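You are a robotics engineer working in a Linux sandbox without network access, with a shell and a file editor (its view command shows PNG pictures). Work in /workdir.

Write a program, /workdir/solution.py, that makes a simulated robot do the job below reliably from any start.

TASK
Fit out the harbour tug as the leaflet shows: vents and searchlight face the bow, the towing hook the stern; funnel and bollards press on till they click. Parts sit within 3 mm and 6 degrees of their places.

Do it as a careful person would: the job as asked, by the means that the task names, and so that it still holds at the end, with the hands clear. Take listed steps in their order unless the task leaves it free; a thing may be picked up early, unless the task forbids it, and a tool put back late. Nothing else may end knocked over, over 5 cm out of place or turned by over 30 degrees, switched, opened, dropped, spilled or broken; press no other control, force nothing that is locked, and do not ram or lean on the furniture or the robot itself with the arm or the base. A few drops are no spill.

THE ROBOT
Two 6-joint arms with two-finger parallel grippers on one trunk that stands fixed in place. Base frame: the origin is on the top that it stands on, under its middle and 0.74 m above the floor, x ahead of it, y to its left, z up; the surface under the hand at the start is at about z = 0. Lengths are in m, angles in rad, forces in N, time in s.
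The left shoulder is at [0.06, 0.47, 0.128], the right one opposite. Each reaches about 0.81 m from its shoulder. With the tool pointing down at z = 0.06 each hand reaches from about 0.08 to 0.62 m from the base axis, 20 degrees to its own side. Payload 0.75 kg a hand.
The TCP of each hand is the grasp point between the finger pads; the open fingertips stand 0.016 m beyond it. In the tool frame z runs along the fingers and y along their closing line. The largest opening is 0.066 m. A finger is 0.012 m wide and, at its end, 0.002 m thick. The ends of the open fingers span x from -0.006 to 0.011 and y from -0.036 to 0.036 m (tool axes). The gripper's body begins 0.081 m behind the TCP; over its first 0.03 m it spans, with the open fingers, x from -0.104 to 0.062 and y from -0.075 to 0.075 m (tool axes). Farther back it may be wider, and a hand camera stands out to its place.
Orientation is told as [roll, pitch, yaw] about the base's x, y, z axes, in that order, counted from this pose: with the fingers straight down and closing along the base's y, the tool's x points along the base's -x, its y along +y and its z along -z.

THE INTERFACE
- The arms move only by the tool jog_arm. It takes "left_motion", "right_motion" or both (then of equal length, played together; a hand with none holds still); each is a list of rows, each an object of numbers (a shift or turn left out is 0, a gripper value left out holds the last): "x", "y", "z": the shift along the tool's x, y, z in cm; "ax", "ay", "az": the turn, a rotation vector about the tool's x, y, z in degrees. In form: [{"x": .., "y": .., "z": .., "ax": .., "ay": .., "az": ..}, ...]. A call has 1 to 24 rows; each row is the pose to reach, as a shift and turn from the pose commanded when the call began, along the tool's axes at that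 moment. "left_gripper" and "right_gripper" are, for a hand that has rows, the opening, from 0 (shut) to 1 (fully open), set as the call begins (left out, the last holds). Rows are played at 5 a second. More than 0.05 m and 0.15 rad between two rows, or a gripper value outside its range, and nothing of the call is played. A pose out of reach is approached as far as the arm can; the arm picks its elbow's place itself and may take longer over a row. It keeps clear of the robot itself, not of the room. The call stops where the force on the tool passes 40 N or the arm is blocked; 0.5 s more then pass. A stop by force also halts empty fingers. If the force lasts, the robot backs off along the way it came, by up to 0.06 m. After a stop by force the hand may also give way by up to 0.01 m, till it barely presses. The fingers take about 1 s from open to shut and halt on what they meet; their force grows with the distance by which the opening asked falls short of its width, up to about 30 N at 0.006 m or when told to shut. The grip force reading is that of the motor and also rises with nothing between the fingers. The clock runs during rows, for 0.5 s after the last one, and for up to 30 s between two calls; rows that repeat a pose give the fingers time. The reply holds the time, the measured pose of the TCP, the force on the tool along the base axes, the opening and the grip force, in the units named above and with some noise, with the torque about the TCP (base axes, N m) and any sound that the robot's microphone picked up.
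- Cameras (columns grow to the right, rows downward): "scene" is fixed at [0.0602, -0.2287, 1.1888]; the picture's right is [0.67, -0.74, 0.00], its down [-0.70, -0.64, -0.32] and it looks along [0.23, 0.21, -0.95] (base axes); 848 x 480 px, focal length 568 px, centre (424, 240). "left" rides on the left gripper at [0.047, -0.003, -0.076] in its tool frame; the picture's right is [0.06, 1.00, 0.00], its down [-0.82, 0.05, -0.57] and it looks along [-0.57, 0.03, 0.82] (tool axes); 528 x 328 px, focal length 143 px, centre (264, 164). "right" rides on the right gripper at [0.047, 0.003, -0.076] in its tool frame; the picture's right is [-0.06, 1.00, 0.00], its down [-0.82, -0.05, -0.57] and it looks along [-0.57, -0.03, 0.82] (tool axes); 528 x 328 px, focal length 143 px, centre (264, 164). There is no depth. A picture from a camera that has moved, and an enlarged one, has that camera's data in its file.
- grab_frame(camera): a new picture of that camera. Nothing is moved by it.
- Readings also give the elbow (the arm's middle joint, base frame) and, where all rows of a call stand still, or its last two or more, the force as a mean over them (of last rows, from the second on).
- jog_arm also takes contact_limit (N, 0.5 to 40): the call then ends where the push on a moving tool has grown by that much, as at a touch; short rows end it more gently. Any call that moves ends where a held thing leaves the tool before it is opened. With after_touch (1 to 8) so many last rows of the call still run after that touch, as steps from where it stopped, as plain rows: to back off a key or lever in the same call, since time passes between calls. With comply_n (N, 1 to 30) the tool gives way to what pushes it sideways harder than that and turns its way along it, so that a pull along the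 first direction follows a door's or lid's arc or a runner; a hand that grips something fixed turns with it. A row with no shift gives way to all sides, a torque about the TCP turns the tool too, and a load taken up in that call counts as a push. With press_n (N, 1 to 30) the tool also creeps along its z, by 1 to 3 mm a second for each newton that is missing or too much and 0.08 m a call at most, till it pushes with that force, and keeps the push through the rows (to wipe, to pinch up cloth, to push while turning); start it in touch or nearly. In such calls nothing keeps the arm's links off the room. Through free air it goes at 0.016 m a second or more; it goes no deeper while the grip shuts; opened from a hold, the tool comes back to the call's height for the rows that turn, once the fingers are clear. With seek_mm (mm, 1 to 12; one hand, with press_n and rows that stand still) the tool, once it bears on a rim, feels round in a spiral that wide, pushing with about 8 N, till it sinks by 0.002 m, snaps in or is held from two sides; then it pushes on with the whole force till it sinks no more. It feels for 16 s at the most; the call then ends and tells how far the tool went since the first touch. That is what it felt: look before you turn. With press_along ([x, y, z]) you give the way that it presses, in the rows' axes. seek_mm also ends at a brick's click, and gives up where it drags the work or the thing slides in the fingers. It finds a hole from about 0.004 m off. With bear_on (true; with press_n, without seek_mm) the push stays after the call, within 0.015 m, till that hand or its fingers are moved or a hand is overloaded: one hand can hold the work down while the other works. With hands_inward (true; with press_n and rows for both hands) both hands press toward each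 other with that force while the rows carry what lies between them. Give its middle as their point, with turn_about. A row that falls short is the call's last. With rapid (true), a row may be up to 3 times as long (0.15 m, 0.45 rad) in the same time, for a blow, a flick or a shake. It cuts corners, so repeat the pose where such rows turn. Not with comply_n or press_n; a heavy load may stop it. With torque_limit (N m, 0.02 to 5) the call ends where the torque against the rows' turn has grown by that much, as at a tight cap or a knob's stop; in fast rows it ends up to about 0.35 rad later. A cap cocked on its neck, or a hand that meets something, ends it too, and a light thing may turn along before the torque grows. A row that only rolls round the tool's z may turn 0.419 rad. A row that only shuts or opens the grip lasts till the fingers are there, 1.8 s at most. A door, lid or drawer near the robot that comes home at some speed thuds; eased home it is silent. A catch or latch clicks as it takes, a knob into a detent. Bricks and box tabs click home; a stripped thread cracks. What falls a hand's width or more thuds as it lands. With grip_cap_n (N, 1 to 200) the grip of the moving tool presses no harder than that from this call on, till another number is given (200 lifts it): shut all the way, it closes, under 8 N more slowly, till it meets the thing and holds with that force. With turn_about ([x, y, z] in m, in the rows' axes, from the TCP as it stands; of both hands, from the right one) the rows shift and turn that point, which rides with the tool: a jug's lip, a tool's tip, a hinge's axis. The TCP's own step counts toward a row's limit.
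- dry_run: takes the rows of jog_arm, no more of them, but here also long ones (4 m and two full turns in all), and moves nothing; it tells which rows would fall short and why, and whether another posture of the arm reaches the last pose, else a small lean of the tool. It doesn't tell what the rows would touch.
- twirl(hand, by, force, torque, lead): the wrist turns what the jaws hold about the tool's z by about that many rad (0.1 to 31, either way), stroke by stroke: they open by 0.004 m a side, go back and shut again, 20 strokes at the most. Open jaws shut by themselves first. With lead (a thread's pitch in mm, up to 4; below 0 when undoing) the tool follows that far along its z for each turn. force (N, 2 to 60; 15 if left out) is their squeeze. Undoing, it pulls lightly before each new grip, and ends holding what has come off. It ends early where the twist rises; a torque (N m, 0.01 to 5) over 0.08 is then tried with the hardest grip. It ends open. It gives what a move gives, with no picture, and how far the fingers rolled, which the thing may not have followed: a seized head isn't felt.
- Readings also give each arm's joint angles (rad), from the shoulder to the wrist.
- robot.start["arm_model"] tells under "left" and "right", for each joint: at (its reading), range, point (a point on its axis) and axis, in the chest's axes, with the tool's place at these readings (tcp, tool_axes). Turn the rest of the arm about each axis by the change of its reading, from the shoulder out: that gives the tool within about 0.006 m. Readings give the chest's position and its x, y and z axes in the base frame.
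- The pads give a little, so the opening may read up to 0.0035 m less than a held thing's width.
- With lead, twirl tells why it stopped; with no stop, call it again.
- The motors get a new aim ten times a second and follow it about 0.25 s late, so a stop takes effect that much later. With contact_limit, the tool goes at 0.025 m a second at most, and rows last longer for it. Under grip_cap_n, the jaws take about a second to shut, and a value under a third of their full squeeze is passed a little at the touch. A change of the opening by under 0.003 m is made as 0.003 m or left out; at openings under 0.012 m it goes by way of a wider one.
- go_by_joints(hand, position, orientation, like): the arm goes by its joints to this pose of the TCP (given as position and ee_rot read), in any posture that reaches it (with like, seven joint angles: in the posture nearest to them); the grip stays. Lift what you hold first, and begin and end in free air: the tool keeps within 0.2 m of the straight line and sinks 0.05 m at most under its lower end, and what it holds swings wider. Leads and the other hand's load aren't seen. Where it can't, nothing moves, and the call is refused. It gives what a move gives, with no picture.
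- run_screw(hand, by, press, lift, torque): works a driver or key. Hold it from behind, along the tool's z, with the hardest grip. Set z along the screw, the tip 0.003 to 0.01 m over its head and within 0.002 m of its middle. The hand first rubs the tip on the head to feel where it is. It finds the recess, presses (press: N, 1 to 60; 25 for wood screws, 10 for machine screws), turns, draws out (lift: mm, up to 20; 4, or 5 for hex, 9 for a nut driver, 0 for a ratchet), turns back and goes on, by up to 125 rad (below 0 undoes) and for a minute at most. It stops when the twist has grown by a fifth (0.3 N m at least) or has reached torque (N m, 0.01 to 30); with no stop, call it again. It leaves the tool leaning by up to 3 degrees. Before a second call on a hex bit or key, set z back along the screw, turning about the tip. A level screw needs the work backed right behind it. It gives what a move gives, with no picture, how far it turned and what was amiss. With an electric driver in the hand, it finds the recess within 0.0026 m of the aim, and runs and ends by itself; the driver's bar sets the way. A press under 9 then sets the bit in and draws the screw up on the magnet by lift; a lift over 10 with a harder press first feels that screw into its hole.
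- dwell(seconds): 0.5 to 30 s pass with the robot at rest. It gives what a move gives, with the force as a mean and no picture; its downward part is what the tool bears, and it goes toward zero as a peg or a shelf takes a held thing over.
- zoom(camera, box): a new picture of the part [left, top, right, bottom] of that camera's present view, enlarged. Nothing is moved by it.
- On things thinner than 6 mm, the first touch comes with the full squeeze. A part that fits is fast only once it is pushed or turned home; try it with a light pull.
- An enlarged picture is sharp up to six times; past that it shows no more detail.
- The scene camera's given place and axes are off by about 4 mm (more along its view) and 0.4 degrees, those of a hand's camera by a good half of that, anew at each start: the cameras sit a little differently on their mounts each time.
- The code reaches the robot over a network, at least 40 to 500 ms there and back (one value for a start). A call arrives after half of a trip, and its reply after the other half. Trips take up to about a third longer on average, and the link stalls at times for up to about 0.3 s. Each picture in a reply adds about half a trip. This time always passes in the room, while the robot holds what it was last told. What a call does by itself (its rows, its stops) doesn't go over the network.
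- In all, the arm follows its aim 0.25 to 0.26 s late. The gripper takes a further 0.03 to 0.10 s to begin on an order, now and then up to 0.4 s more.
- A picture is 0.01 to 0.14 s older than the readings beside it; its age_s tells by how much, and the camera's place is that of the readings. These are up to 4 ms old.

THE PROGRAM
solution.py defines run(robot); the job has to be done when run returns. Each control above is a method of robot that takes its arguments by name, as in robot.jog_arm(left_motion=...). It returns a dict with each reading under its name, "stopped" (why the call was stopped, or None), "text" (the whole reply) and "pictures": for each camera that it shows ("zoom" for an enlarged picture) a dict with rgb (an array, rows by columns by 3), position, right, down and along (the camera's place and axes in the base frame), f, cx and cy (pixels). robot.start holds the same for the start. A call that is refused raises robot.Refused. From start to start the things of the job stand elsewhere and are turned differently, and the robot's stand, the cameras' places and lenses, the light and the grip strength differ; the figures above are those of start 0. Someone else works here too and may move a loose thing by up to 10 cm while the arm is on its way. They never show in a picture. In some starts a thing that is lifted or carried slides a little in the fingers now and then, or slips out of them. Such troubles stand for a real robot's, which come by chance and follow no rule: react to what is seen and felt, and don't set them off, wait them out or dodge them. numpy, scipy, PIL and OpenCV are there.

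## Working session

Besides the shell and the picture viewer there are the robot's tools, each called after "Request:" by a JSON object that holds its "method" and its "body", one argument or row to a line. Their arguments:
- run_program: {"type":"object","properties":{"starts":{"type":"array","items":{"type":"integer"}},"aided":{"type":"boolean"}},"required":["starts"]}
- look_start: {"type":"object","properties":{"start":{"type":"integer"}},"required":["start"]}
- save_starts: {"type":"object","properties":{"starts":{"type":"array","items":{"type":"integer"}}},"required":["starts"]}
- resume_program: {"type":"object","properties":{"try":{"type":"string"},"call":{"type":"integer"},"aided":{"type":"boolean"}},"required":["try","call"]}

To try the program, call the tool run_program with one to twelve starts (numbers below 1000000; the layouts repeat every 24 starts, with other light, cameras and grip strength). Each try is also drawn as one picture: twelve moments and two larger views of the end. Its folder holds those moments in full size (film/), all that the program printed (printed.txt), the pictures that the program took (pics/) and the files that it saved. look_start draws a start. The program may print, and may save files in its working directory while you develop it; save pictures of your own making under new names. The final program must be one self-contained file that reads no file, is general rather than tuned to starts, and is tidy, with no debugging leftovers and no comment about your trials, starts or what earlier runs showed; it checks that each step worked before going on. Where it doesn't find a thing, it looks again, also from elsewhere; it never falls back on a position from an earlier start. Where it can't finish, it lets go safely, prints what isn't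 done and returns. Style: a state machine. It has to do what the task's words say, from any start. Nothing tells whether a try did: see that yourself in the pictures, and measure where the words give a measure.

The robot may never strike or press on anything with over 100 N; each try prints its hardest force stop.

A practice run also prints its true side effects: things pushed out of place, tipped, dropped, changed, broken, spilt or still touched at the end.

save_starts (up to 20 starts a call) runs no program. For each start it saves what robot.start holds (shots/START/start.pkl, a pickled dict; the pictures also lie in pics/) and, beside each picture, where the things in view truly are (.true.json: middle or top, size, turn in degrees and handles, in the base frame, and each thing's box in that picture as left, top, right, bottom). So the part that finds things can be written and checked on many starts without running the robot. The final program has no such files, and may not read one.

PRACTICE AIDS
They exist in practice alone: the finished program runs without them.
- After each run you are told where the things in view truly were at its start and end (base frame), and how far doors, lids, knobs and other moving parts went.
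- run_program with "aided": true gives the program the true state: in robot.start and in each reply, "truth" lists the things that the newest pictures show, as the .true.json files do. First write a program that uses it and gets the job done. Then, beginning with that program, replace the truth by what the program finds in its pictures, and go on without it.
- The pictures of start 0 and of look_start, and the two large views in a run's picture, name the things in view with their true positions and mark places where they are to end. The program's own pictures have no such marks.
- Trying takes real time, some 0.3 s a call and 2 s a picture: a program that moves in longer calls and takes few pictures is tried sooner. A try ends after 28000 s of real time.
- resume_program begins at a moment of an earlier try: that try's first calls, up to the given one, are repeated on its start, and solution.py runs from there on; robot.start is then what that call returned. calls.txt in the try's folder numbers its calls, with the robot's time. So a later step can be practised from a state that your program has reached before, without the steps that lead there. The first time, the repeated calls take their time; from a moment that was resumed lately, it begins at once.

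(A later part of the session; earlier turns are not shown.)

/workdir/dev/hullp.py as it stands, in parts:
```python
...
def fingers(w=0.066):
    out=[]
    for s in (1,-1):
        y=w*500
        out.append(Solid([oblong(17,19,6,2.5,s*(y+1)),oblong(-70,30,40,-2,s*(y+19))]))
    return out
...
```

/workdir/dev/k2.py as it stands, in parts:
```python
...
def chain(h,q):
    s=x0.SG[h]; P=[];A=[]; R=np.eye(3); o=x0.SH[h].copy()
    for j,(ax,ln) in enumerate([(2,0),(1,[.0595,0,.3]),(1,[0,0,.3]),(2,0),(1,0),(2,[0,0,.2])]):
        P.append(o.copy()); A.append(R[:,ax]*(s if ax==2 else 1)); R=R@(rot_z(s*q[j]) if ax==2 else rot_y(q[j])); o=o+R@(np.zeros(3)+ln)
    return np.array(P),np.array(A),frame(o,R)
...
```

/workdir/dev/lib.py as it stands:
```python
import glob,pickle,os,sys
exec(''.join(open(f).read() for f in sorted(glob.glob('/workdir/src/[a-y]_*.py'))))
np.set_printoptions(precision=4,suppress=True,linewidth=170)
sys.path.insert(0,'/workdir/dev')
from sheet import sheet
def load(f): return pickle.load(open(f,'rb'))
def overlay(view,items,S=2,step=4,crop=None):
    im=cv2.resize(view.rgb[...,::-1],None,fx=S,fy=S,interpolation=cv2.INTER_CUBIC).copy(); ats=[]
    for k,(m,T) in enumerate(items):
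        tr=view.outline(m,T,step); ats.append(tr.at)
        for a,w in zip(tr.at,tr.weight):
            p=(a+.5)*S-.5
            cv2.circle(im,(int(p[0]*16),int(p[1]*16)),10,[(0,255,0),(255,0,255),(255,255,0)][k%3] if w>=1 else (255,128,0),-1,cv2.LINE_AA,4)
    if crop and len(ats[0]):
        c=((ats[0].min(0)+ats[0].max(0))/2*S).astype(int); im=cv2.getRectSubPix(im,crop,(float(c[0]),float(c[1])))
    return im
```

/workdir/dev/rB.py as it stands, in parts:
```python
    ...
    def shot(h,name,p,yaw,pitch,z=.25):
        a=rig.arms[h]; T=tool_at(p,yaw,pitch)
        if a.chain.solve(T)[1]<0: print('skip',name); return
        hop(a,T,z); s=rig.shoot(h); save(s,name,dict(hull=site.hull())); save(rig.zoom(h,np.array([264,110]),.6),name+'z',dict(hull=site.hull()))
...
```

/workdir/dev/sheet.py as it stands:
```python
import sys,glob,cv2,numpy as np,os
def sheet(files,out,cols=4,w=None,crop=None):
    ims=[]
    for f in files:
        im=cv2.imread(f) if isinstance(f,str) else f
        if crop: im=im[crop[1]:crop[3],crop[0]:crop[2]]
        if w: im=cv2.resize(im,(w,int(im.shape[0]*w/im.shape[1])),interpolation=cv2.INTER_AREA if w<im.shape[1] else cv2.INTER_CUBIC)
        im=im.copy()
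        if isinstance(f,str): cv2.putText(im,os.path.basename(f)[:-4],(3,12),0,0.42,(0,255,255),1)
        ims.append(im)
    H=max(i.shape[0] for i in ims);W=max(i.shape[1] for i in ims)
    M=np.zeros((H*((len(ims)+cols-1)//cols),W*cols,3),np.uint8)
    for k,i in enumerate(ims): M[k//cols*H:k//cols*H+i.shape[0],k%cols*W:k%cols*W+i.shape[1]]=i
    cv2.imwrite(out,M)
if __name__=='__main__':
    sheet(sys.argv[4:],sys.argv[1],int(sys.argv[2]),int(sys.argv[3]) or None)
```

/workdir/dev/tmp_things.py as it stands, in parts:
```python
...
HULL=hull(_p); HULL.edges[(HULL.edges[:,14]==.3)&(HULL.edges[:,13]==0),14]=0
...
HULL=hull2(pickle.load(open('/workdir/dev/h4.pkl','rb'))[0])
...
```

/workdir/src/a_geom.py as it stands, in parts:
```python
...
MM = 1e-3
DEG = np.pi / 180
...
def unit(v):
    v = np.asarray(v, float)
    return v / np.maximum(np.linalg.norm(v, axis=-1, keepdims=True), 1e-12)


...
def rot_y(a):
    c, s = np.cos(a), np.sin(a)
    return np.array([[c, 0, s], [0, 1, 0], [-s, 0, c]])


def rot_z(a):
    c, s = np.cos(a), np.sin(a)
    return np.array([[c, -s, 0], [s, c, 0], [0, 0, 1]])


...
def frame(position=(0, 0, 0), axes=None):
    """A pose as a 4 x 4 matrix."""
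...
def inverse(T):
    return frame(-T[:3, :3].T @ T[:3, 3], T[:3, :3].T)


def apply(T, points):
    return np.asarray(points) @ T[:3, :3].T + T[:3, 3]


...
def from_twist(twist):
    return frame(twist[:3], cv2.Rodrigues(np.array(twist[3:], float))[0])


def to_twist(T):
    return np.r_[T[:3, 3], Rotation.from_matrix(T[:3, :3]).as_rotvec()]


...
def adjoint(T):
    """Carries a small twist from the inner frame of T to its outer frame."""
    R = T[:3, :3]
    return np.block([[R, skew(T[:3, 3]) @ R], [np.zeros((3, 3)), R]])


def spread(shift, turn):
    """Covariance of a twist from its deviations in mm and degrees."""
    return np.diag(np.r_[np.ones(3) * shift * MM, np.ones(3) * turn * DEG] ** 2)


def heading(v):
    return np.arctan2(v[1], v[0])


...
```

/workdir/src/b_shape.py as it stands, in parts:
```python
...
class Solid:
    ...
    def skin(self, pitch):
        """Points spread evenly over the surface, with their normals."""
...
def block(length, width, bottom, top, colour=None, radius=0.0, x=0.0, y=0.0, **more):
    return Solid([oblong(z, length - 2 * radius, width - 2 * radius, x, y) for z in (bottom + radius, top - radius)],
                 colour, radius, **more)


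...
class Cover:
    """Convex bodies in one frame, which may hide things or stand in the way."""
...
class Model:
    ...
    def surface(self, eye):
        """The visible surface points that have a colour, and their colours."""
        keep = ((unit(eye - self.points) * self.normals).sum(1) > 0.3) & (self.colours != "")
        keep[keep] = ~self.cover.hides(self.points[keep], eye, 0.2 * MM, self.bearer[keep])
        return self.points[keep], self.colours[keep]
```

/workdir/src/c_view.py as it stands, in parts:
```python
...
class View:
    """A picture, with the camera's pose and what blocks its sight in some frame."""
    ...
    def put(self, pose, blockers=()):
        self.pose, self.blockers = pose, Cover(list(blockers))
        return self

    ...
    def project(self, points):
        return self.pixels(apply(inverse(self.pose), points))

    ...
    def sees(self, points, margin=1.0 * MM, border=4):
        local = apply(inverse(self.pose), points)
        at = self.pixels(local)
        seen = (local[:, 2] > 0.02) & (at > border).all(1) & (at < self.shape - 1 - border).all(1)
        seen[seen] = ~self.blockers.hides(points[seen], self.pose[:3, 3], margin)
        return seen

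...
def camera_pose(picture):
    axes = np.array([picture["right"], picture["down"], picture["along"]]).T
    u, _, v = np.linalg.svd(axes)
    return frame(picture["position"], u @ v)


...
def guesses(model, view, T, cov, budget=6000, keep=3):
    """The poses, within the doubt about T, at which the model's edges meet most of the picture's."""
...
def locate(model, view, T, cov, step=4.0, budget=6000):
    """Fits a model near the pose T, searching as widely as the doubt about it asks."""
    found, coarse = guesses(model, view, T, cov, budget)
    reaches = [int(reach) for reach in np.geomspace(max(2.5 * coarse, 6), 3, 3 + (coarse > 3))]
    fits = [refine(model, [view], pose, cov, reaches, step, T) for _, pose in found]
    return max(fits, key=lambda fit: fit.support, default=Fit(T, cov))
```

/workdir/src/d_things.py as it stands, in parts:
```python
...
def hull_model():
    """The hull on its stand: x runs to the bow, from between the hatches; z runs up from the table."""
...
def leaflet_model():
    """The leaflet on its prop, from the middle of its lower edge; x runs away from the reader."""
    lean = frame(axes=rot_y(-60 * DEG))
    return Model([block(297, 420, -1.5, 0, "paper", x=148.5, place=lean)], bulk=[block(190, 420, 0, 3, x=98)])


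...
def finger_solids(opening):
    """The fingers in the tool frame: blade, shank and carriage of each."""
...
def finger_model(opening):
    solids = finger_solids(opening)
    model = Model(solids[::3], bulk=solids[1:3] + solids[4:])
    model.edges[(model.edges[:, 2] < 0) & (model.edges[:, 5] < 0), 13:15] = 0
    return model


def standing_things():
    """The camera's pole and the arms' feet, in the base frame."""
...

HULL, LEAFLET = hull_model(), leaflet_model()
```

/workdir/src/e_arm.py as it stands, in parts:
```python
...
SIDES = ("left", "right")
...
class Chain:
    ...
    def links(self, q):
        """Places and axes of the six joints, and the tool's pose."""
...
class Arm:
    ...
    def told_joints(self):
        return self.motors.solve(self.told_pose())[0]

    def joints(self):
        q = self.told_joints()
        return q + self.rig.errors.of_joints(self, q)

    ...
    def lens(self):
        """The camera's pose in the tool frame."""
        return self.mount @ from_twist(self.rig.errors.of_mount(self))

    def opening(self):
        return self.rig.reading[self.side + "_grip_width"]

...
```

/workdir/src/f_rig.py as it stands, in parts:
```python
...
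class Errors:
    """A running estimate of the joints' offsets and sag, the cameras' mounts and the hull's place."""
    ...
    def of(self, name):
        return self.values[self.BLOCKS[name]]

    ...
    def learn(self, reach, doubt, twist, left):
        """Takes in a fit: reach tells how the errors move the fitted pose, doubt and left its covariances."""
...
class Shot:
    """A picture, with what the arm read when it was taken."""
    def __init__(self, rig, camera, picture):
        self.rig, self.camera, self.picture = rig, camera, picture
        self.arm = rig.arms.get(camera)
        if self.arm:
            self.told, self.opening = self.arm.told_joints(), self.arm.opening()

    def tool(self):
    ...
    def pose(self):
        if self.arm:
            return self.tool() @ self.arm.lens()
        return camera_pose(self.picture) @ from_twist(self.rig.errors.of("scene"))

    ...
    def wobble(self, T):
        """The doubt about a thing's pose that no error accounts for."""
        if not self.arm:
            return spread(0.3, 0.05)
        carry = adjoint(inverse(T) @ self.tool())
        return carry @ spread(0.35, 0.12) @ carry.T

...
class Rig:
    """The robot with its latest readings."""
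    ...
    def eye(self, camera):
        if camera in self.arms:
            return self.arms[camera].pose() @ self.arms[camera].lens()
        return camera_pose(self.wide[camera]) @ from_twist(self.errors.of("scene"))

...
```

View /workdir/t1.png

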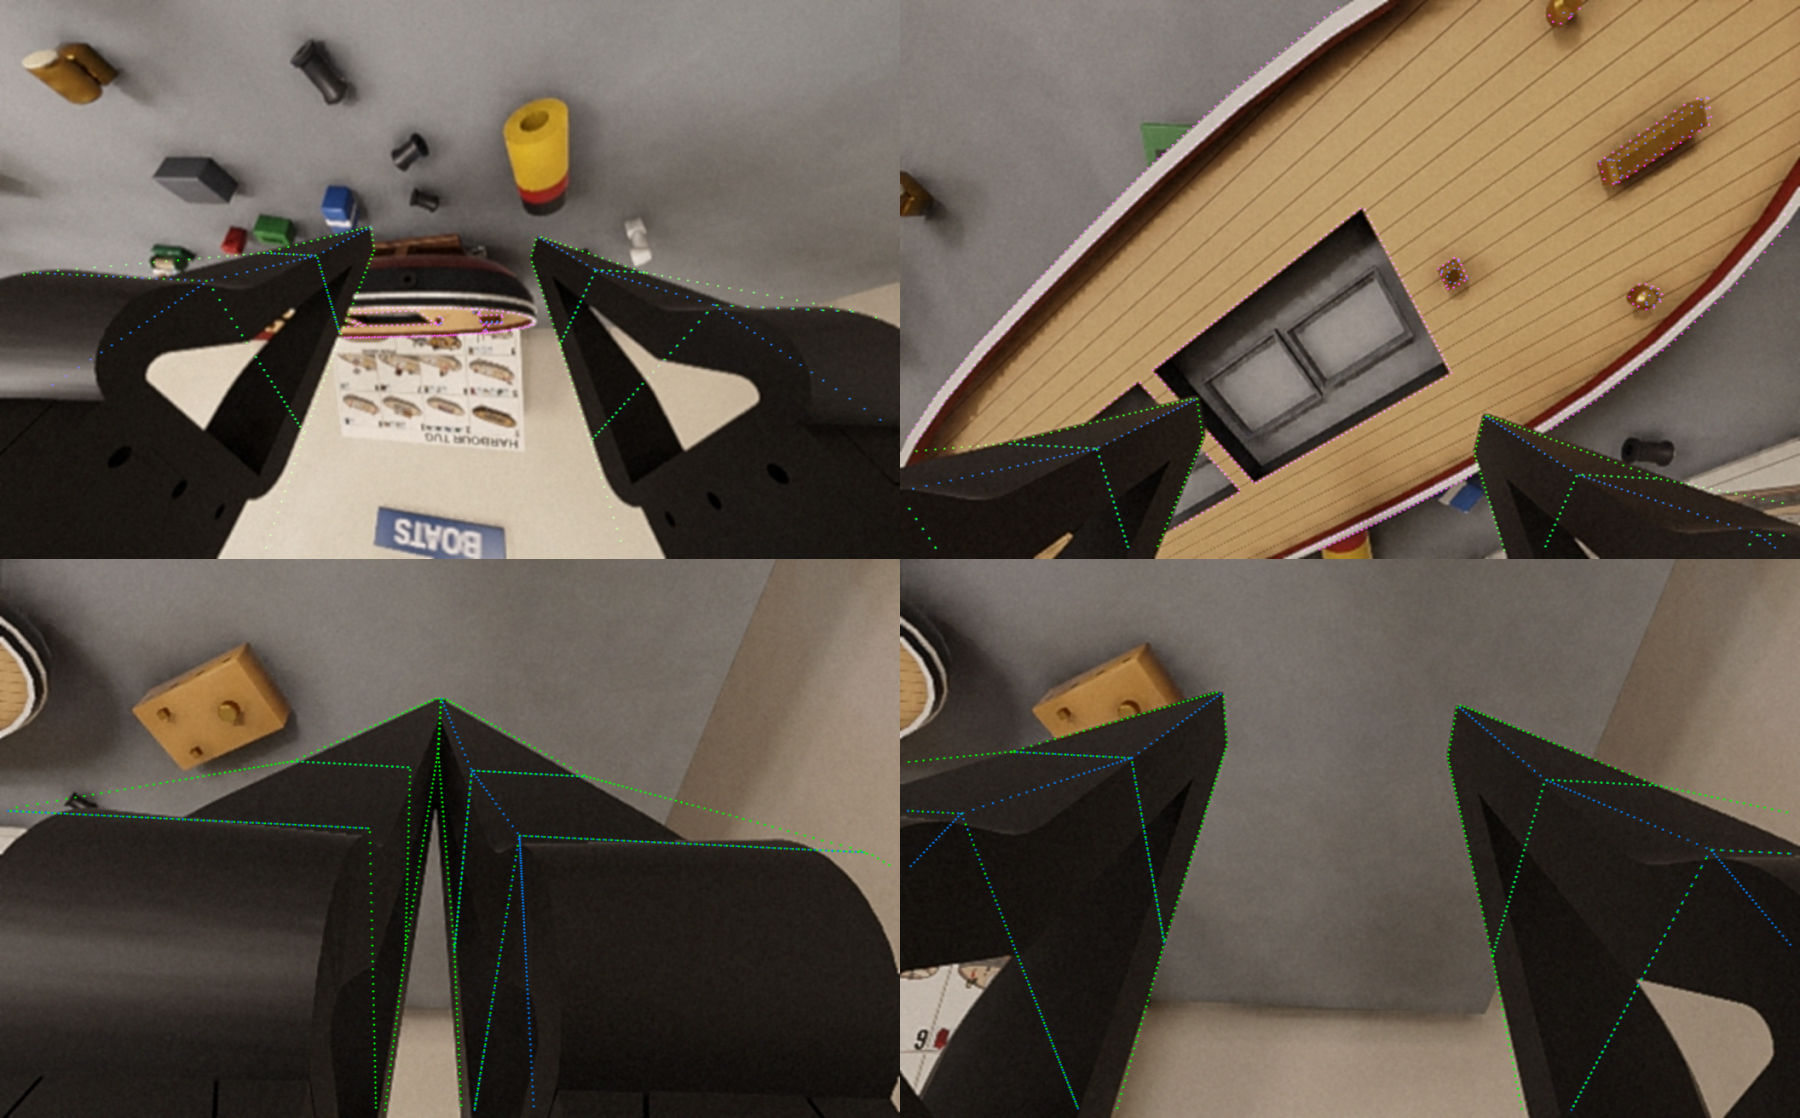

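```bash
cd /workdir; cat > src/g_site.py <<'E'

# ---------------------------------------------------------------- what stands where


def hand_points():
    """Points on the hand with shut fingers, the room that each needs, and the finger (+1, -1) that it rides on."""
    body = [block(54, 152, -112, -81, x=1.5), block(86, 52, -150, -88, x=-63), block(44, 32, -105, -69, x=42),
            block(62, 72, -230, -112)]
    sets = [(solid.skin(12 * MM)[0], 7 * MM, 0) for solid in body] + [(solid.corners, 5 * MM, 0) for solid in body]
    for k, solid in enumerate(finger_solids(0.0)):
        pitch, room = ((2.8, 0.0), (5.0, 1.0), (8.0, 3.0))[k % 3]
        rim = np.linspace(solid.rings[0], np.roll(solid.rings[0], 1, 0), 4).reshape(-1, 3)
        sets.append((np.r_[solid.skin(pitch * MM)[0], rim], room * MM, 1 if k < 3 else -1))
    return [np.concatenate(column) for column in zip(*[
        (points, np.full(len(points), room), np.full(len(points), side)) for points, room, side in sets])]


HAND_POINTS, HAND_ROOM, HAND_SIDES = hand_points()


def hand_at(opening):
    return HAND_POINTS + np.outer(HAND_SIDES, [0, opening / 2, 0])


def carried(poses, points):
    """Points of a moving frame at each of its poses, in one list."""
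    return (points @ np.swapaxes(poses[:, :3, :3], 1, 2) + poses[:, None, :3, 3]).reshape(-1, 3)


class Thing:
    """A part of the kit; its pose is in the base frame, and cov is the doubt about it in its own."""

    def __init__(self, kind, pose, cov):
        self.kind, self.model, self.pose, self.cov = kind, kind.model, pose, cov
        self.slot, self.holder, self.grip = None, None, None

    def middle(self):
        return apply(self.pose, self.model.centre)

    def corners(self):
        return apply(self.pose, self.model.box)


class Site:
    """All that is known to stand on the table."""

    def __init__(self, rig):
        self.rig, self.things = rig, []
        self.hull_start = self.leaflet = None
        self.standing = standing_things()

    def hull(self):
        return self.hull_start @ from_twist(self.rig.errors.of("hull"))

    def solids(self, but=()):
        """Everything that stands about, except the things or models named."""
        placed = list(self.standing)
        if self.hull_start is not None and HULL not in but:
            placed += HULL.placed(self.hull())
        if self.leaflet is not None and LEAFLET not in but:
            placed += LEAFLET.placed(self.leaflet)
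        for thing in self.things:
            if thing not in but and not thing.holder:
                placed += thing.model.placed(thing.pose)
        return placed

    def view(self, shot, but=()):
        """The picture as a view that knows what blocks its sight, except the things or models named."""
        blockers = self.solids(but)
        if shot.arm:
            tool, load = shot.tool(), shot.arm.load
            blockers += [(solid, tool) for solid in finger_solids(shot.opening)]
            if load and load not in but:
                blockers += load.model.placed(tool @ load.grip)
        return shot.view.put(shot.pose(), blockers)

    def find_hull(self, shot):
        """Looks for the planked deck all over the table."""
        view = self.view(shot, [HULL])
        x, y = np.meshgrid(np.arange(0, 0.7, 0.004), np.arange(-0.5, 0.5, 0.004), indexing="ij")
        at = view.project(np.stack([x, y, np.full_like(x, DECK * MM)], -1)).astype(np.float32)
        plan = cv2.remap(view.image, at, None, cv2.INTER_LINEAR) + 1
        tint = np.log(plan / np.median(plan[plan.min(2) > 2], 0))
        warm = ((tint[..., 0] - tint[..., 2] > 0.35) & (tint[..., 0] > 0)).astype(np.uint8)
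        _, labels, stats, _ = cv2.connectedComponentsWithStats(cv2.morphologyEx(warm, cv2.MORPH_OPEN, np.ones((3, 3))))
        fits = []
        for label in np.argsort(-stats[1:, cv2.CC_STAT_AREA])[:3] + 1:
            patch = np.c_[x[labels == label], y[labels == label]]
            keel = np.linalg.eigh(np.cov(patch.T))[1][:, 1]
            fits += [locate(HULL, view, frame([*patch.mean(0), 0], rot_z(heading(way))),
                            spread([15, 15, 1], [0.1, 0.1, 4]), 3) for way in (keel, -keel)]
        best = max(fits, key=lambda fit: fit.support, default=None)
        if best and best.support > 0.55:
            self.hull_start = frame([*best.pose[:2, 3], 0], rot_z(heading(best.pose[:3, 0])))
            self.learn_from_hull(shot)
        return self.hull_start is not None

    def find_leaflet(self, shot):
        view = self.view(shot, [LEAFLET])
        fits = []
        for x in np.arange(0.45, 0.7, 0.06):
            for y in np.arange(-0.3, 0.31, 0.1):
                for yaw in (-0.2, 0.0, 0.2):
                    T = frame([x, y, 0], rot_z(yaw))
                    fits += guesses(LEAFLET, view, T, spread([15, 24, 0.1], [0.01, 0.01, 2.6]), 1500, 1)[0]
        fits = [locate(LEAFLET, view, T, spread([10, 10, 3], [0.3, 0.5, 1.5]), 3, 1500)
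                for _, T in sorted(fits, key=lambda found: -found[0])[:8]]
        best = max(fits, key=lambda fit: fit.support * min(fit.count, 150) ** 0.5, default=None)
        if best and best.support > 0.6:
            self.leaflet = frame([*best.pose[:2, 3], 0], rot_z(heading(best.pose[:3, 0])))
        return best

    def learn_from_hull(self, shot):
        """Corrects the estimate of the robot's errors by where a picture shows the hull."""
        errors, T = self.rig.errors, self.hull()
        reach = shot.reach(T)
        reach[:, Errors.BLOCKS["hull"]] = np.eye(6)
        doubt = reach @ errors.cov @ reach.T + shot.wobble(T)
        fit = locate(HULL, self.view(shot, [HULL]), T, doubt)
        if fit.support > 0.55 and fit.count > 60:
            errors.learn(reach, doubt, to_twist(inverse(T) @ fit.pose), fit.cov)
        return fit

    def learn_from_fingers(self, shot):
        """Corrects the estimate of a camera's mount by where its picture shows the fingers."""
        errors, T = self.rig.errors, shot.tool()
        reach = np.zeros((6, len(errors.values)))
        reach[:, Errors.BLOCKS[shot.camera]][:, -6:] = -adjoint(shot.arm.lens())
        doubt = reach @ errors.cov @ reach.T + spread(0.3, 0.1)
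        fit = locate(finger_model(shot.opening), shot.view.put(shot.pose()), T, doubt)
        if fit.support > 0.5:
            errors.learn(reach, doubt, to_twist(inverse(T) @ fit.pose), fit.cov)
        return fit


class Room:
    """Tells how much room an arm has among the things that stand about."""

    def __init__(self, solids):
        self.cover = Cover(solids)

    def for_points(self, points, most=0.02, floor=True):
        distance = self.cover.distance(points, most)
        return np.minimum(distance, points[:, 2]) if floor else distance

    def for_hand(self, tools, opening, most=0.012, floor=True):
        """The least room for the hand at each of the tool's poses."""
        distance = self.for_points(carried(tools, hand_at(opening)), most + HAND_ROOM.max(), floor)
        return np.minimum((distance.reshape(len(tools), -1) - HAND_ROOM).min(1), most)

    def for_load(self, poses, model, most=0.012, floor=True):
        return self.for_points(carried(poses, model.points[::3]), most, floor).reshape(len(poses), -1).min(1)

    def for_links(self, arm, path, most=0.012):
        """The least room for the forearm and the outer half of the upper arm at each posture."""
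        places = arm.chain.links(path)[0]
        points = np.r_[np.linspace(places[:, 2], places[:, 3], 10), np.linspace(places[:, 2], places[:, 1], 9)[1:5]]
        return self.for_points(points.reshape(-1, 3), most + 0.04).reshape(len(points), -1).min(0) - 0.04

    def along(self, arm, path, opening, most=0.012):
        """The least room for the arm and its load at each posture."""
        tools = arm.chain.pose(path)
        room = np.minimum(self.for_hand(tools, opening, most), self.for_links(arm, path, most))
        if arm.load:
            room = np.minimum(room, self.for_load(tools @ arm.load.grip, arm.load.model, most))
        return room

    def route(self, arm, start, end, opening, wanted=0.02):
        """Joint angles of a way that arches over what lies between two postures, or None."""
        ends = self.along(arm, np.array([start, end]), opening, wanted)
        best = (-0.006, None)
        for fold in (0.0, 0.35):
            for height in (0.0, 0.13, 0.17, 0.21, 0.25, 0.3, 0.36):
                corners = [start, raised(arm, start, height, fold), raised(arm, end, height, fold), end]
                path = np.concatenate([np.linspace(a, b, int(np.abs(b - a) @ [25, 25, 18, 9, 9, 5]) + 2)[1:]
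                                       for a, b in zip(corners, corners[1:]) if a is not b])
                places = arm.chain.pose(np.r_[[start], path])[:, :3, 3]
                gone = np.cumsum(np.linalg.norm(np.diff(places, axis=0), axis=1))
                needed = np.minimum(np.minimum(ends[0] + 0.2 * gone, ends[1] + 0.2 * (gone[-1] - gone)), wanted)
                spare = (self.along(arm, path, opening, wanted) - needed).min()
                if spare > -0.002:
                    return path
                best = max(best, (spare, path), key=lambda entry: entry[0])
        return best[1]


def raised(arm, q, height, fold):
    """The posture q with the shoulder drawn back till the tool is that high, and the elbow folded further."""
    if not fold and arm.chain.pose(q)[2, 3] >= height:
        return q
    postures = q + np.outer(np.linspace(0, 1.2, 41), [0, -1, 0, 0, 0, 0]) + [0, -fold, fold, 0, 0, 0]
    postures = np.clip(postures, *arm.chain.limits.T)
    heights = arm.chain.pose(postures)[:, 2, 3]
    return postures[np.argmax(heights >= min(height, heights.max()))]
E
python3 - <<'E'
s=open('/workdir/src/f_rig.py').read()
s=s.replace('''        self.rig, self.camera, self.picture = rig, camera, picture
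''','''        self.rig, self.camera, self.view = rig, camera, View(picture)
''').replace('''return camera_pose(self.picture) @ from_twist(self.rig.errors.of("scene"))''','''return self.view.told @ from_twist(self.rig.errors.of("scene"))''')
open('/workdir/src/f_rig.py','w').write(s)
E
cat > dev/l1.py <<'E'
from lib import *
import time
class Fake:
    def __init__(s,st): s.start=st
ims=[]
for i in range(12):
    st=load(f'shots/{i}/start.pkl'); rig=Rig(Fake(st)); site=Site(rig); sh=Shot(rig,'scene',st['pictures']['scene'])
    t=time.time(); site.find_hull(sh); t1=time.time(); f=site.find_leaflet(sh)
    ff=[site.learn_from_fingers(Shot(rig,h,st['pictures'][h])).support for h in SIDES]
    print(i,round(t1-t,1),round(time.time()-t1,1),(site.hull()[:2,3]*1000).round(),round(f.support,2),f.count,(f.pose[:3,3]*1000).round(),round(heading(f.pose[:3,0])/DEG),np.round(ff,2))
    ims.append(overlay(site.view(sh,[LEAFLET,HULL]),[(LEAFLET,f.pose),(HULL,site.hull())],1,3))
sheet(ims,'t1.png',3,640)
E
python3 dev/l1.py
```

```text
Traceback (most recent call last):
  File "/workdir/dev/l1.py", line 10, in <module>
    print(i,round(t1-t,1),round(time.time()-t1,1),(site.hull()[:2,3]*1000).round(),round(f.support,2),f.count,(f.pose[:3,3]*1000).round(),round(heading(f.pose[:3,0])/DEG),np.round(ff,2))
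                                                   ~~~~~~~~~^^
  File "<string>", line 1075, in hull
ValueError: matmul: Input operand 0 does not have enough dimensions (has 0, gufunc core with signature (n?,k),(k,m?)->(n?,m?) requires 1)
```

View /workdir/t1.png

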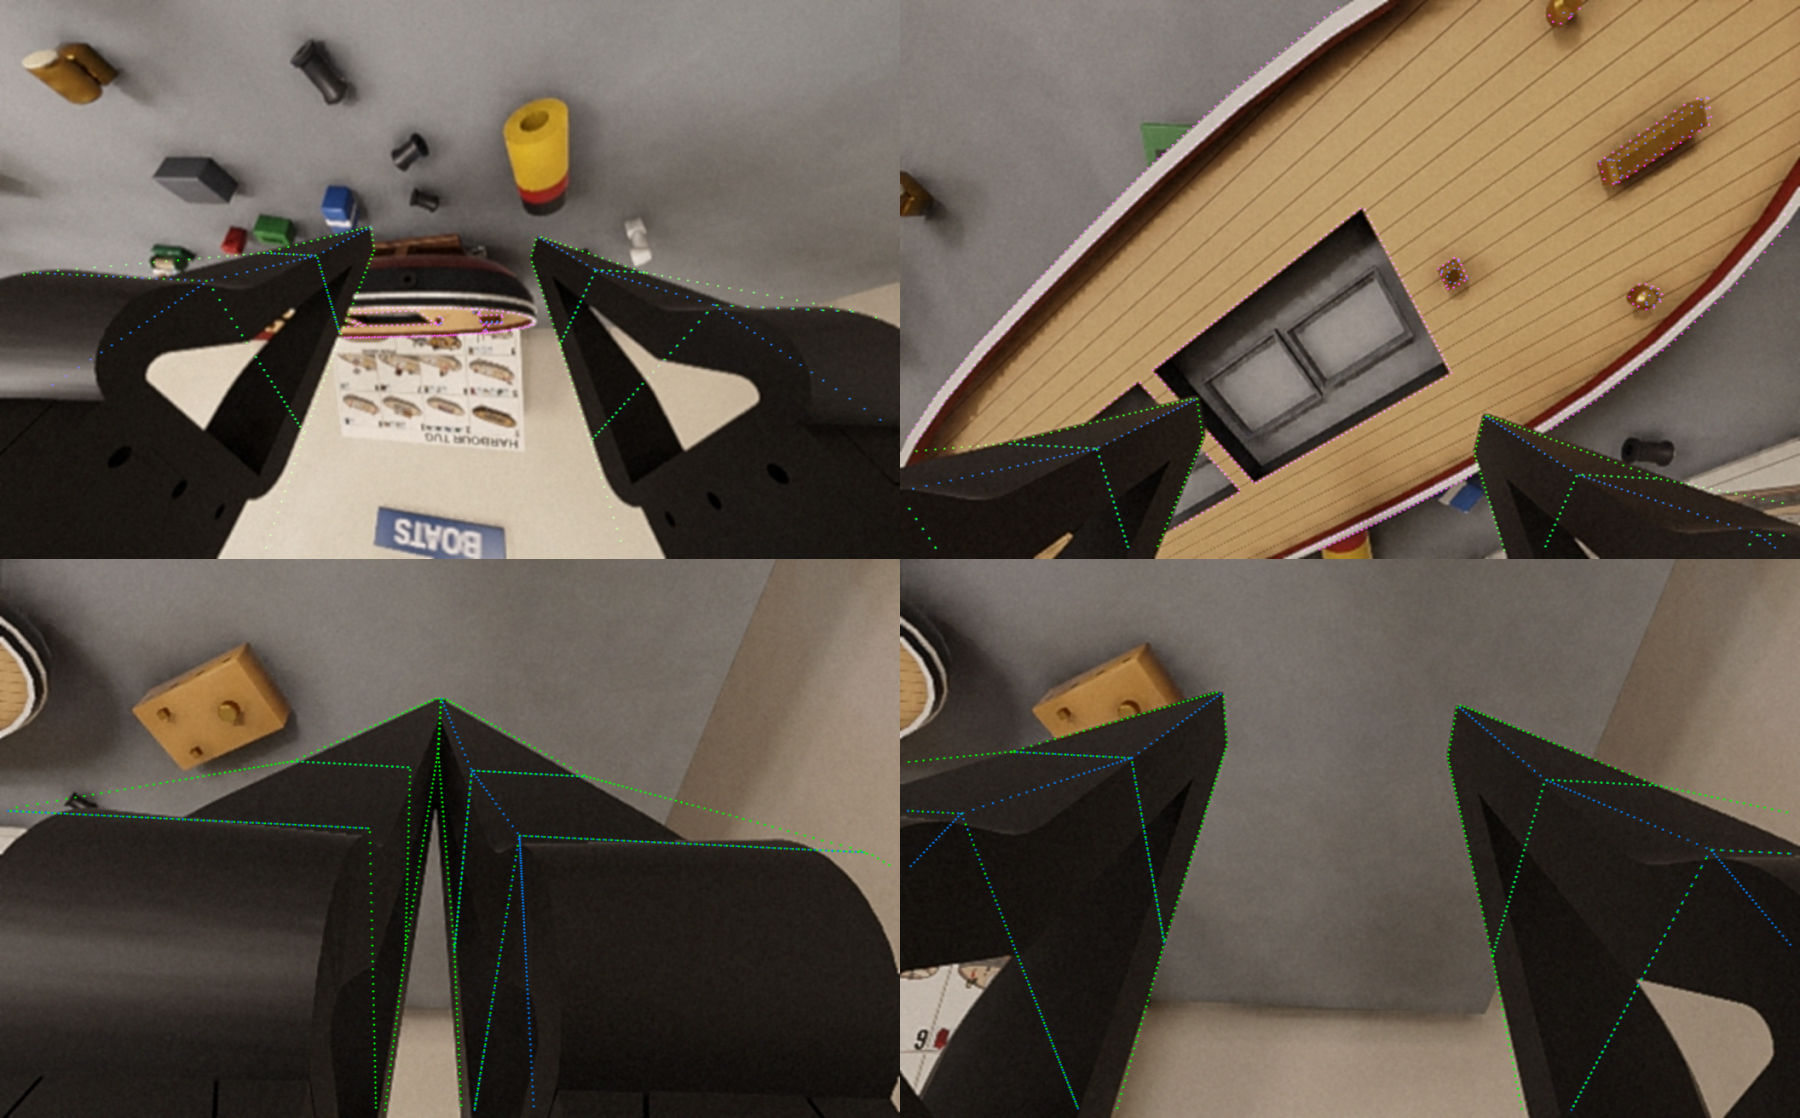

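```bash
cd /workdir; python3 - <<'E'
s=open('/workdir/src/f_rig.py').read()
s=s.replace('''        if self.arm:
            self.told, self.opening = self.arm.told_joints(), self.arm.opening()
''','''        self.postures = {arm: (arm.joints(), arm.opening()) for arm in rig.arms.values() if arm is not self.arm}
        if self.arm:
            self.told, self.opening = self.arm.told_joints(), self.arm.opening()
''')
open('/workdir/src/f_rig.py','w').write(s)
s=open('/workdir/src/d_things.py').read()
s=s.replace('''HULL, LEAFLET = hull_model(), leaflet_model()''','''HULL, LEAFLET = hull_model(), leaflet_model()
HAND_BODY = [block(54, 152, -112, -81, x=1.5), block(86, 52, -150, -88, x=-63), block(44, 32, -105, -69, x=42),
             block(62, 72, -230, -112)]
LINK = block(76, 84, -35, 335)''')
open('/workdir/src/d_things.py','w').write(s)
s=open('/workdir/src/g_site.py').read()
s=s.replace('''    body = [block(54, 152, -112, -81, x=1.5), block(86, 52, -150, -88, x=-63), block(44, 32, -105, -69, x=42),
            block(62, 72, -230, -112)]
    sets = [(solid.skin(12 * MM)[0], 7 * MM, 0) for solid in body] + [(solid.corners, 5 * MM, 0) for solid in body]
''','''    sets = [(np.r_[solid.skin(12 * MM)[0], solid.corners], 5 * MM, 0) for solid in HAND_BODY]
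''')
s=s.replace('''def carried(''','''def arm_solids(arm, q, opening):
    places, axes, tool = arm.chain.links(q)
    placed = [(solid, tool) for solid in HAND_BODY + finger_solids(opening)]
    for start, end in (places[1:3], places[2:4]):
        along = unit(end - start)
        placed.append((LINK, frame(start, np.c_[np.cross(axes[1], along), axes[1], along])))
    return placed


def carried(''')
s=s.replace('''        blockers = self.solids(but)
''','''        blockers = self.solids(but)
        for arm, posture in shot.postures.items():
            blockers += arm_solids(arm, *posture)
''')
open('/workdir/src/g_site.py','w').write(s)
E
python3 dev/l1.py
```

```text
0 0.4 1.4 [374.  67.] 0.96 182 [572. 150.   7.] 3 [0.87 0.89]
1 0.4 1.3 [368.  60.] 0.98 128 [557. 125.   3.] 0 [0.85 0.8 ]Traceback (most recent call last):
  File "/workdir/dev/l1.py", line 10, in <module>
    print(i,round(t1-t,1),round(time.time()-t1,1),(site.hull()[:2,3]*1000).round(),round(f.support,2),f.count,(f.pose[:3,3]*1000).round(),round(heading(f.pose[:3,0])/DEG),np.round(ff,2))
                                                   ~~~~~~~~~^^
  File "<string>", line 1086, in hull
ValueError: matmul: Input operand 0 does not have enough dimensions (has 0, gufunc core with signature (n?,k),(k,m?)->(n?,m?) requires 1)
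```

```bash
cd /workdir; sed -i 's/t=time.time(); site.find_hull(sh); t1/t=time.time(); ok=site.find_hull(sh); site.hull_start=site.hull_start if ok else frame([0,2,0]); t1/' dev/l1.py; python3 dev/l1.py
```

```text
0 0.4 1.7 [374.  67.] 0.96 182 [572. 150.   7.] 3 [0.87 0.89]
1 0.4 1.3 [368.  60.] 0.98 128 [557. 125.   3.] 0 [0.85 0.8 ]
2 0.4 1.5 [   0. 2000.] 0.94 289 [583. 114.  11.] -3 [0.85 0.89]
3 0.5 1.2 [   0. 2000.] 0.95 227 [559.  -3.   7.] -6 [0.85 0.89]
4 0.4 0.5 [389. -30.] 0.79 60 [564.  21.   1.] -8 [0.81 0.8 ]
5 0.5 1.4 [326. -47.] 0.96 234 [535. -53.  11.] -3 [0.91 0.94]
6 0.3 0.7 [324.  14.] 0.95 60 [529.  77.   4.] 2 [0.92 0.82]
7 0.4 1.2 [268.  55.] 0.97 245 [481. 132.   8.] 3 [0.88 0.94]
8 0.3 0.9 [378.   1.] 0.94 102 [590.  -4.   4.] 4 [0.89 0.87]
9 0.3 1.3 [372.   6.] 0.99 126 [557.  80.   5.] 9 [0.79 0.89]
10 0.4 1.2 [284.  10.] 0.95 242 [494.  49.   9.] -2 [0.88 0.86]
11 0.3 1.0 [319. -89.] 0.95 166 [527. -51.  11.] 0 [0.89 0.84]
```

View /workdir/t1.png

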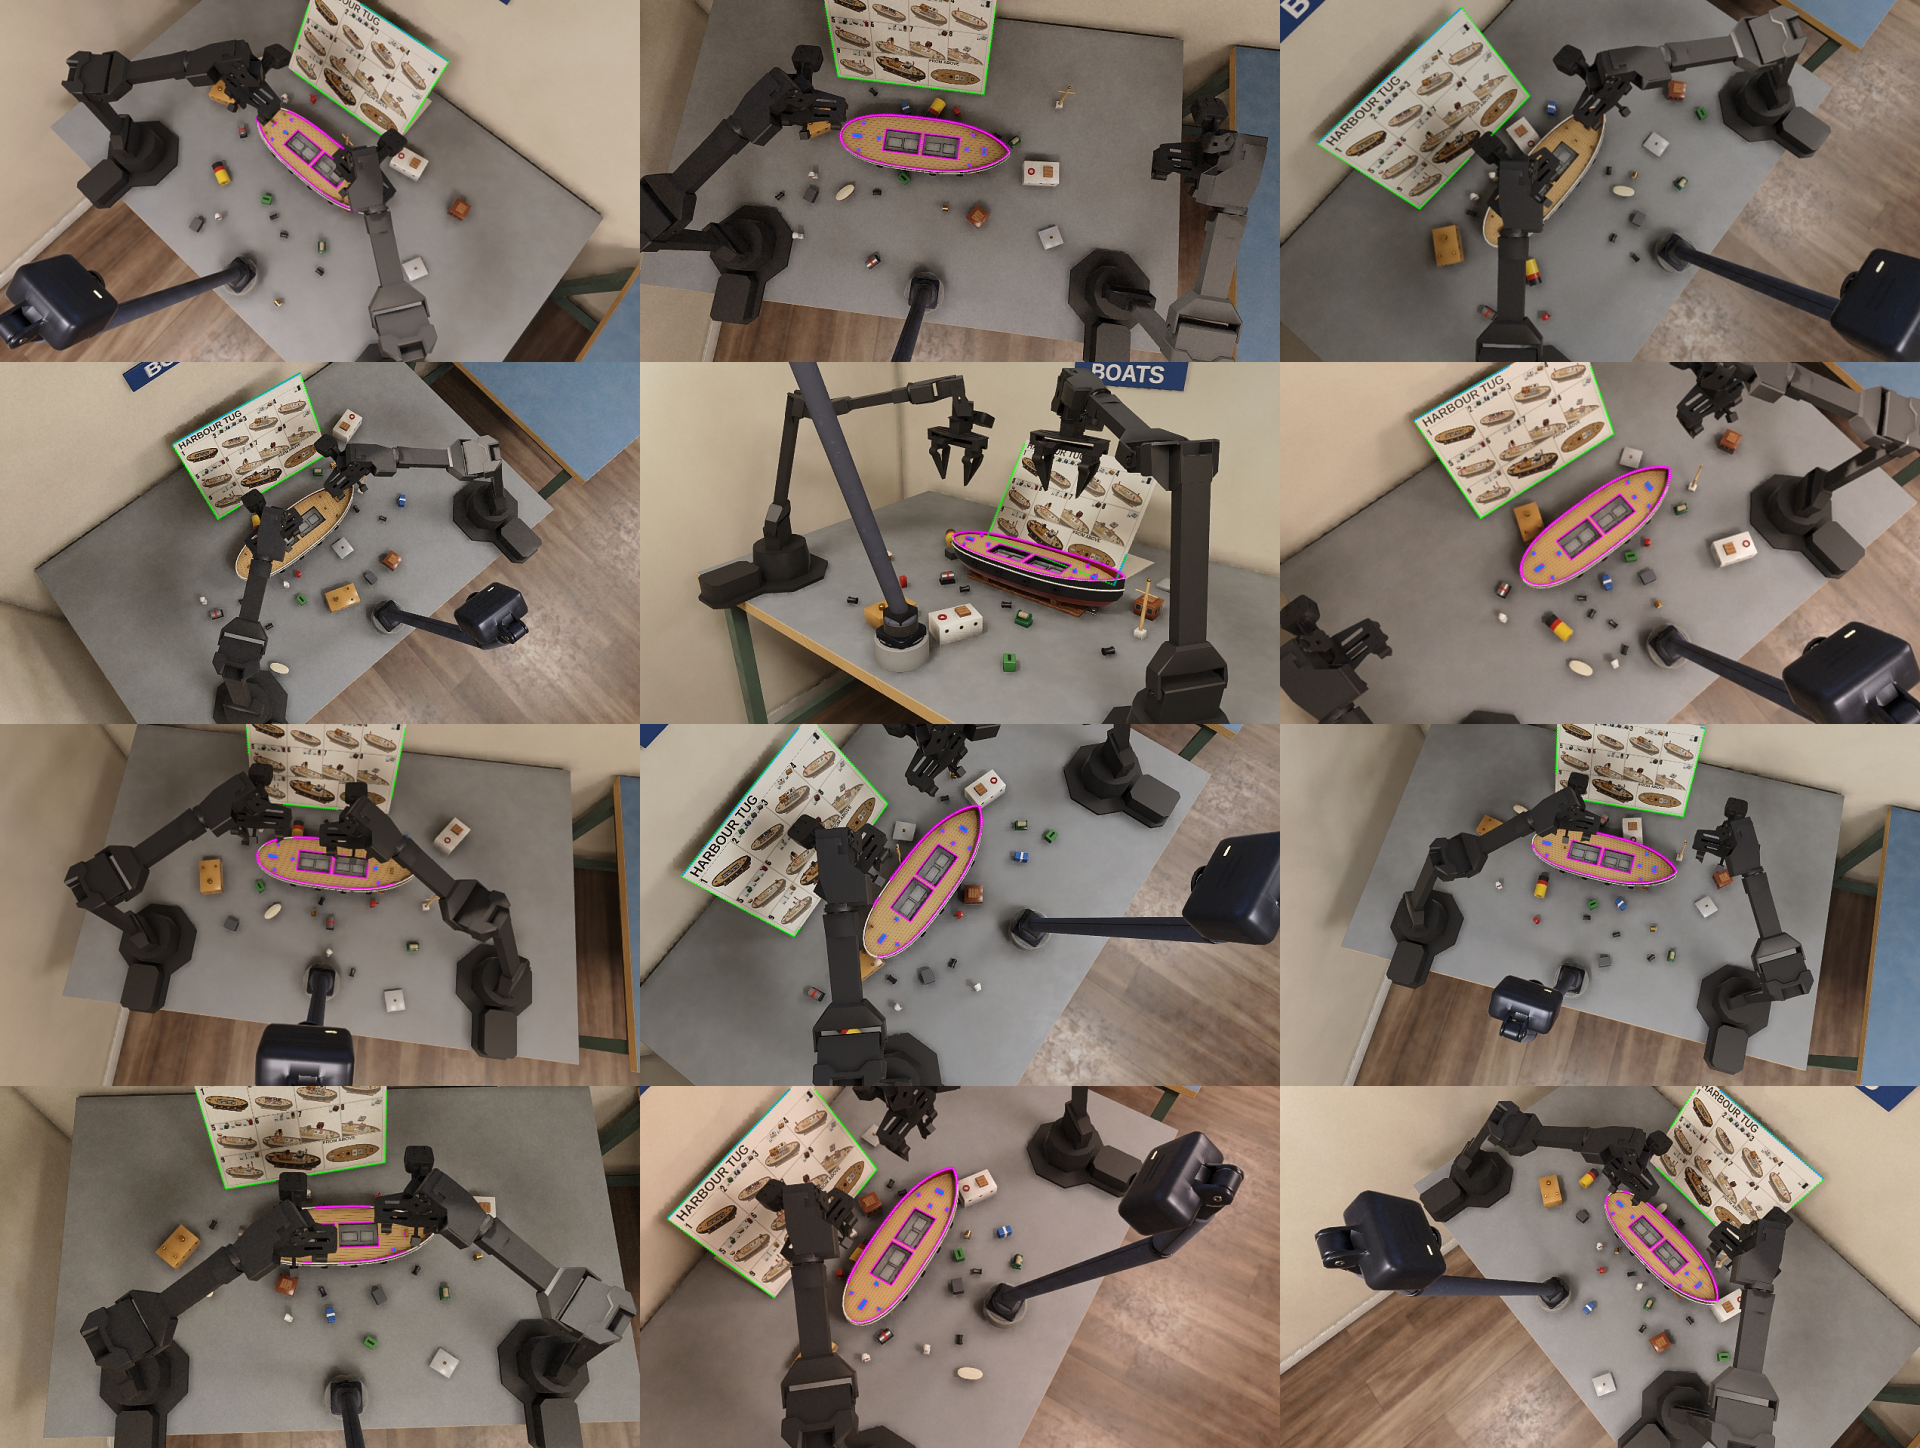

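```bash
cd /workdir; cat > dev/kinds0.py <<'E'
import json
BUILD={'ballast weight':ballast_weight,'battery pack':battery_pack,'radio receiver':radio_receiver,'drive motor':drive_motor,'engine casing':engine_casing,'deckhouse':deckhouse,'wheelhouse':wheelhouse,'wheelhouse roof':wheelhouse_roof,'tug searchlight':searchlight,'mast':mast,'anchor winch':anchor_winch,'towing post':towing_post,'lifeboat':lifeboat,'funnel':funnel,'cowl vent':cowl_vent,'deck bollard':bollard}
MODELS={k:b() for k,b in BUILD.items()}
def truth(i): return json.load(open(f'/workdir/shots/{i}/pics/000_scene.true.json'))['things']
def true_pose(o,m,flip=0):
    R=rot_z(o['yaw']*DEG+flip*np.pi)
    if o['tilt']>45: R=R@rot_y(np.pi/2)
    return frame(np.array(o['centre'])-R@m.centre,R)
E
cat > dev/c1.py <<'E'
from lib import *
exec(open('dev/kinds0.py').read())
S={}; ims=[]
for st in (1,5,6,8):
    H=load(f'runs/010_start{st}/d/scene_hull.pkl')['fit']; th=[o for o in truth(st) if o['name'] in MODELS]
    for f in sorted(glob.glob(f'runs/010_start{st}/d/tile*.pkl'))+sorted(glob.glob(f'runs/010_start{st}/d/[lr]*[0-9].pkl'))[::2]:
        d=load(f); v=View(d,d['est']); B=HULL.placed(H)+standing_things()
        if d['tool'] is not None: B+=[(s,d['tool']) for s in finger_solids(.066)]
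        v.put(v.pose,B)
        g=np.stack(np.meshgrid(np.arange(0,.5,.01),np.arange(-.45,.45,.01),[0.]),-1).reshape(-1,3); g=g[v.sees(g,.005)]
        if len(g)<40: continue
        at=v.project(g).round().astype(int); grey=np.median(v.image[at[:,1],at[:,0]],0)
        for o in th:
            m=MODELS[o['name']]
            if not v.sees(np.array([o['centre']]))[0]: continue
            fits=[locate(m,v,true_pose(o,m,k),spread([3,3,2],[.5,.5,2]),3,1000) for k in ((0,.5,1,1.5) if o['tilt']>45 else (0,))]
            r=max(fits,key=lambda r:r.support)
            if r.support<.6 or r.count<20: continue
            P,C=m.surface(apply(inverse(r.pose),v.pose[:3,3])); P=apply(r.pose,P); k=v.sees(P); at=v.project(P[k]).round().astype(int); c=np.log((v.image[at[:,1],at[:,0]]+10)/(grey+10))
            for n in set(C[k]): 
                x=c[C[k]==n]; S.setdefault((n,o['name']),[]).append(x[np.linspace(0,len(x)-1,30).astype(int)])
            if 'tile' in f and st in (5,8): ims.append(overlay(v,[(m,r.pose)],2,4,(190,190)))
        if 'tile00' in f or 'left00' in f: print(st,grey,d['f'])
for k in sorted(S):
    c=np.concatenate(S[k]); F=np.c_[c[:,0]-c[:,1],c[:,2]-c[:,1],c.mean(1)]; q=np.percentile(F,[16,50,84],axis=0)
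    print(f'{k[0]:7s}{k[1]:16s}',len(S[k]),q[1].round(2),((q[2]-q[0])/2).round(2))
sheet(ims[:50],'t1.png',10)
E
python3 dev/c1.py
```

```text
Traceback (most recent call last):
  File "/workdir/dev/c1.py", line 5, in <module>
    H=load(f'runs/010_start{st}/d/scene_hull.pkl')['fit']; th=[o for o in truth(st) if o['name'] in MODELS]
      ~~~~~~~~~~~~~~~~~~~~~~~~~~~~~~~~~~~~~~~~~~~~^^^^^^^
KeyError: 'fit'
```

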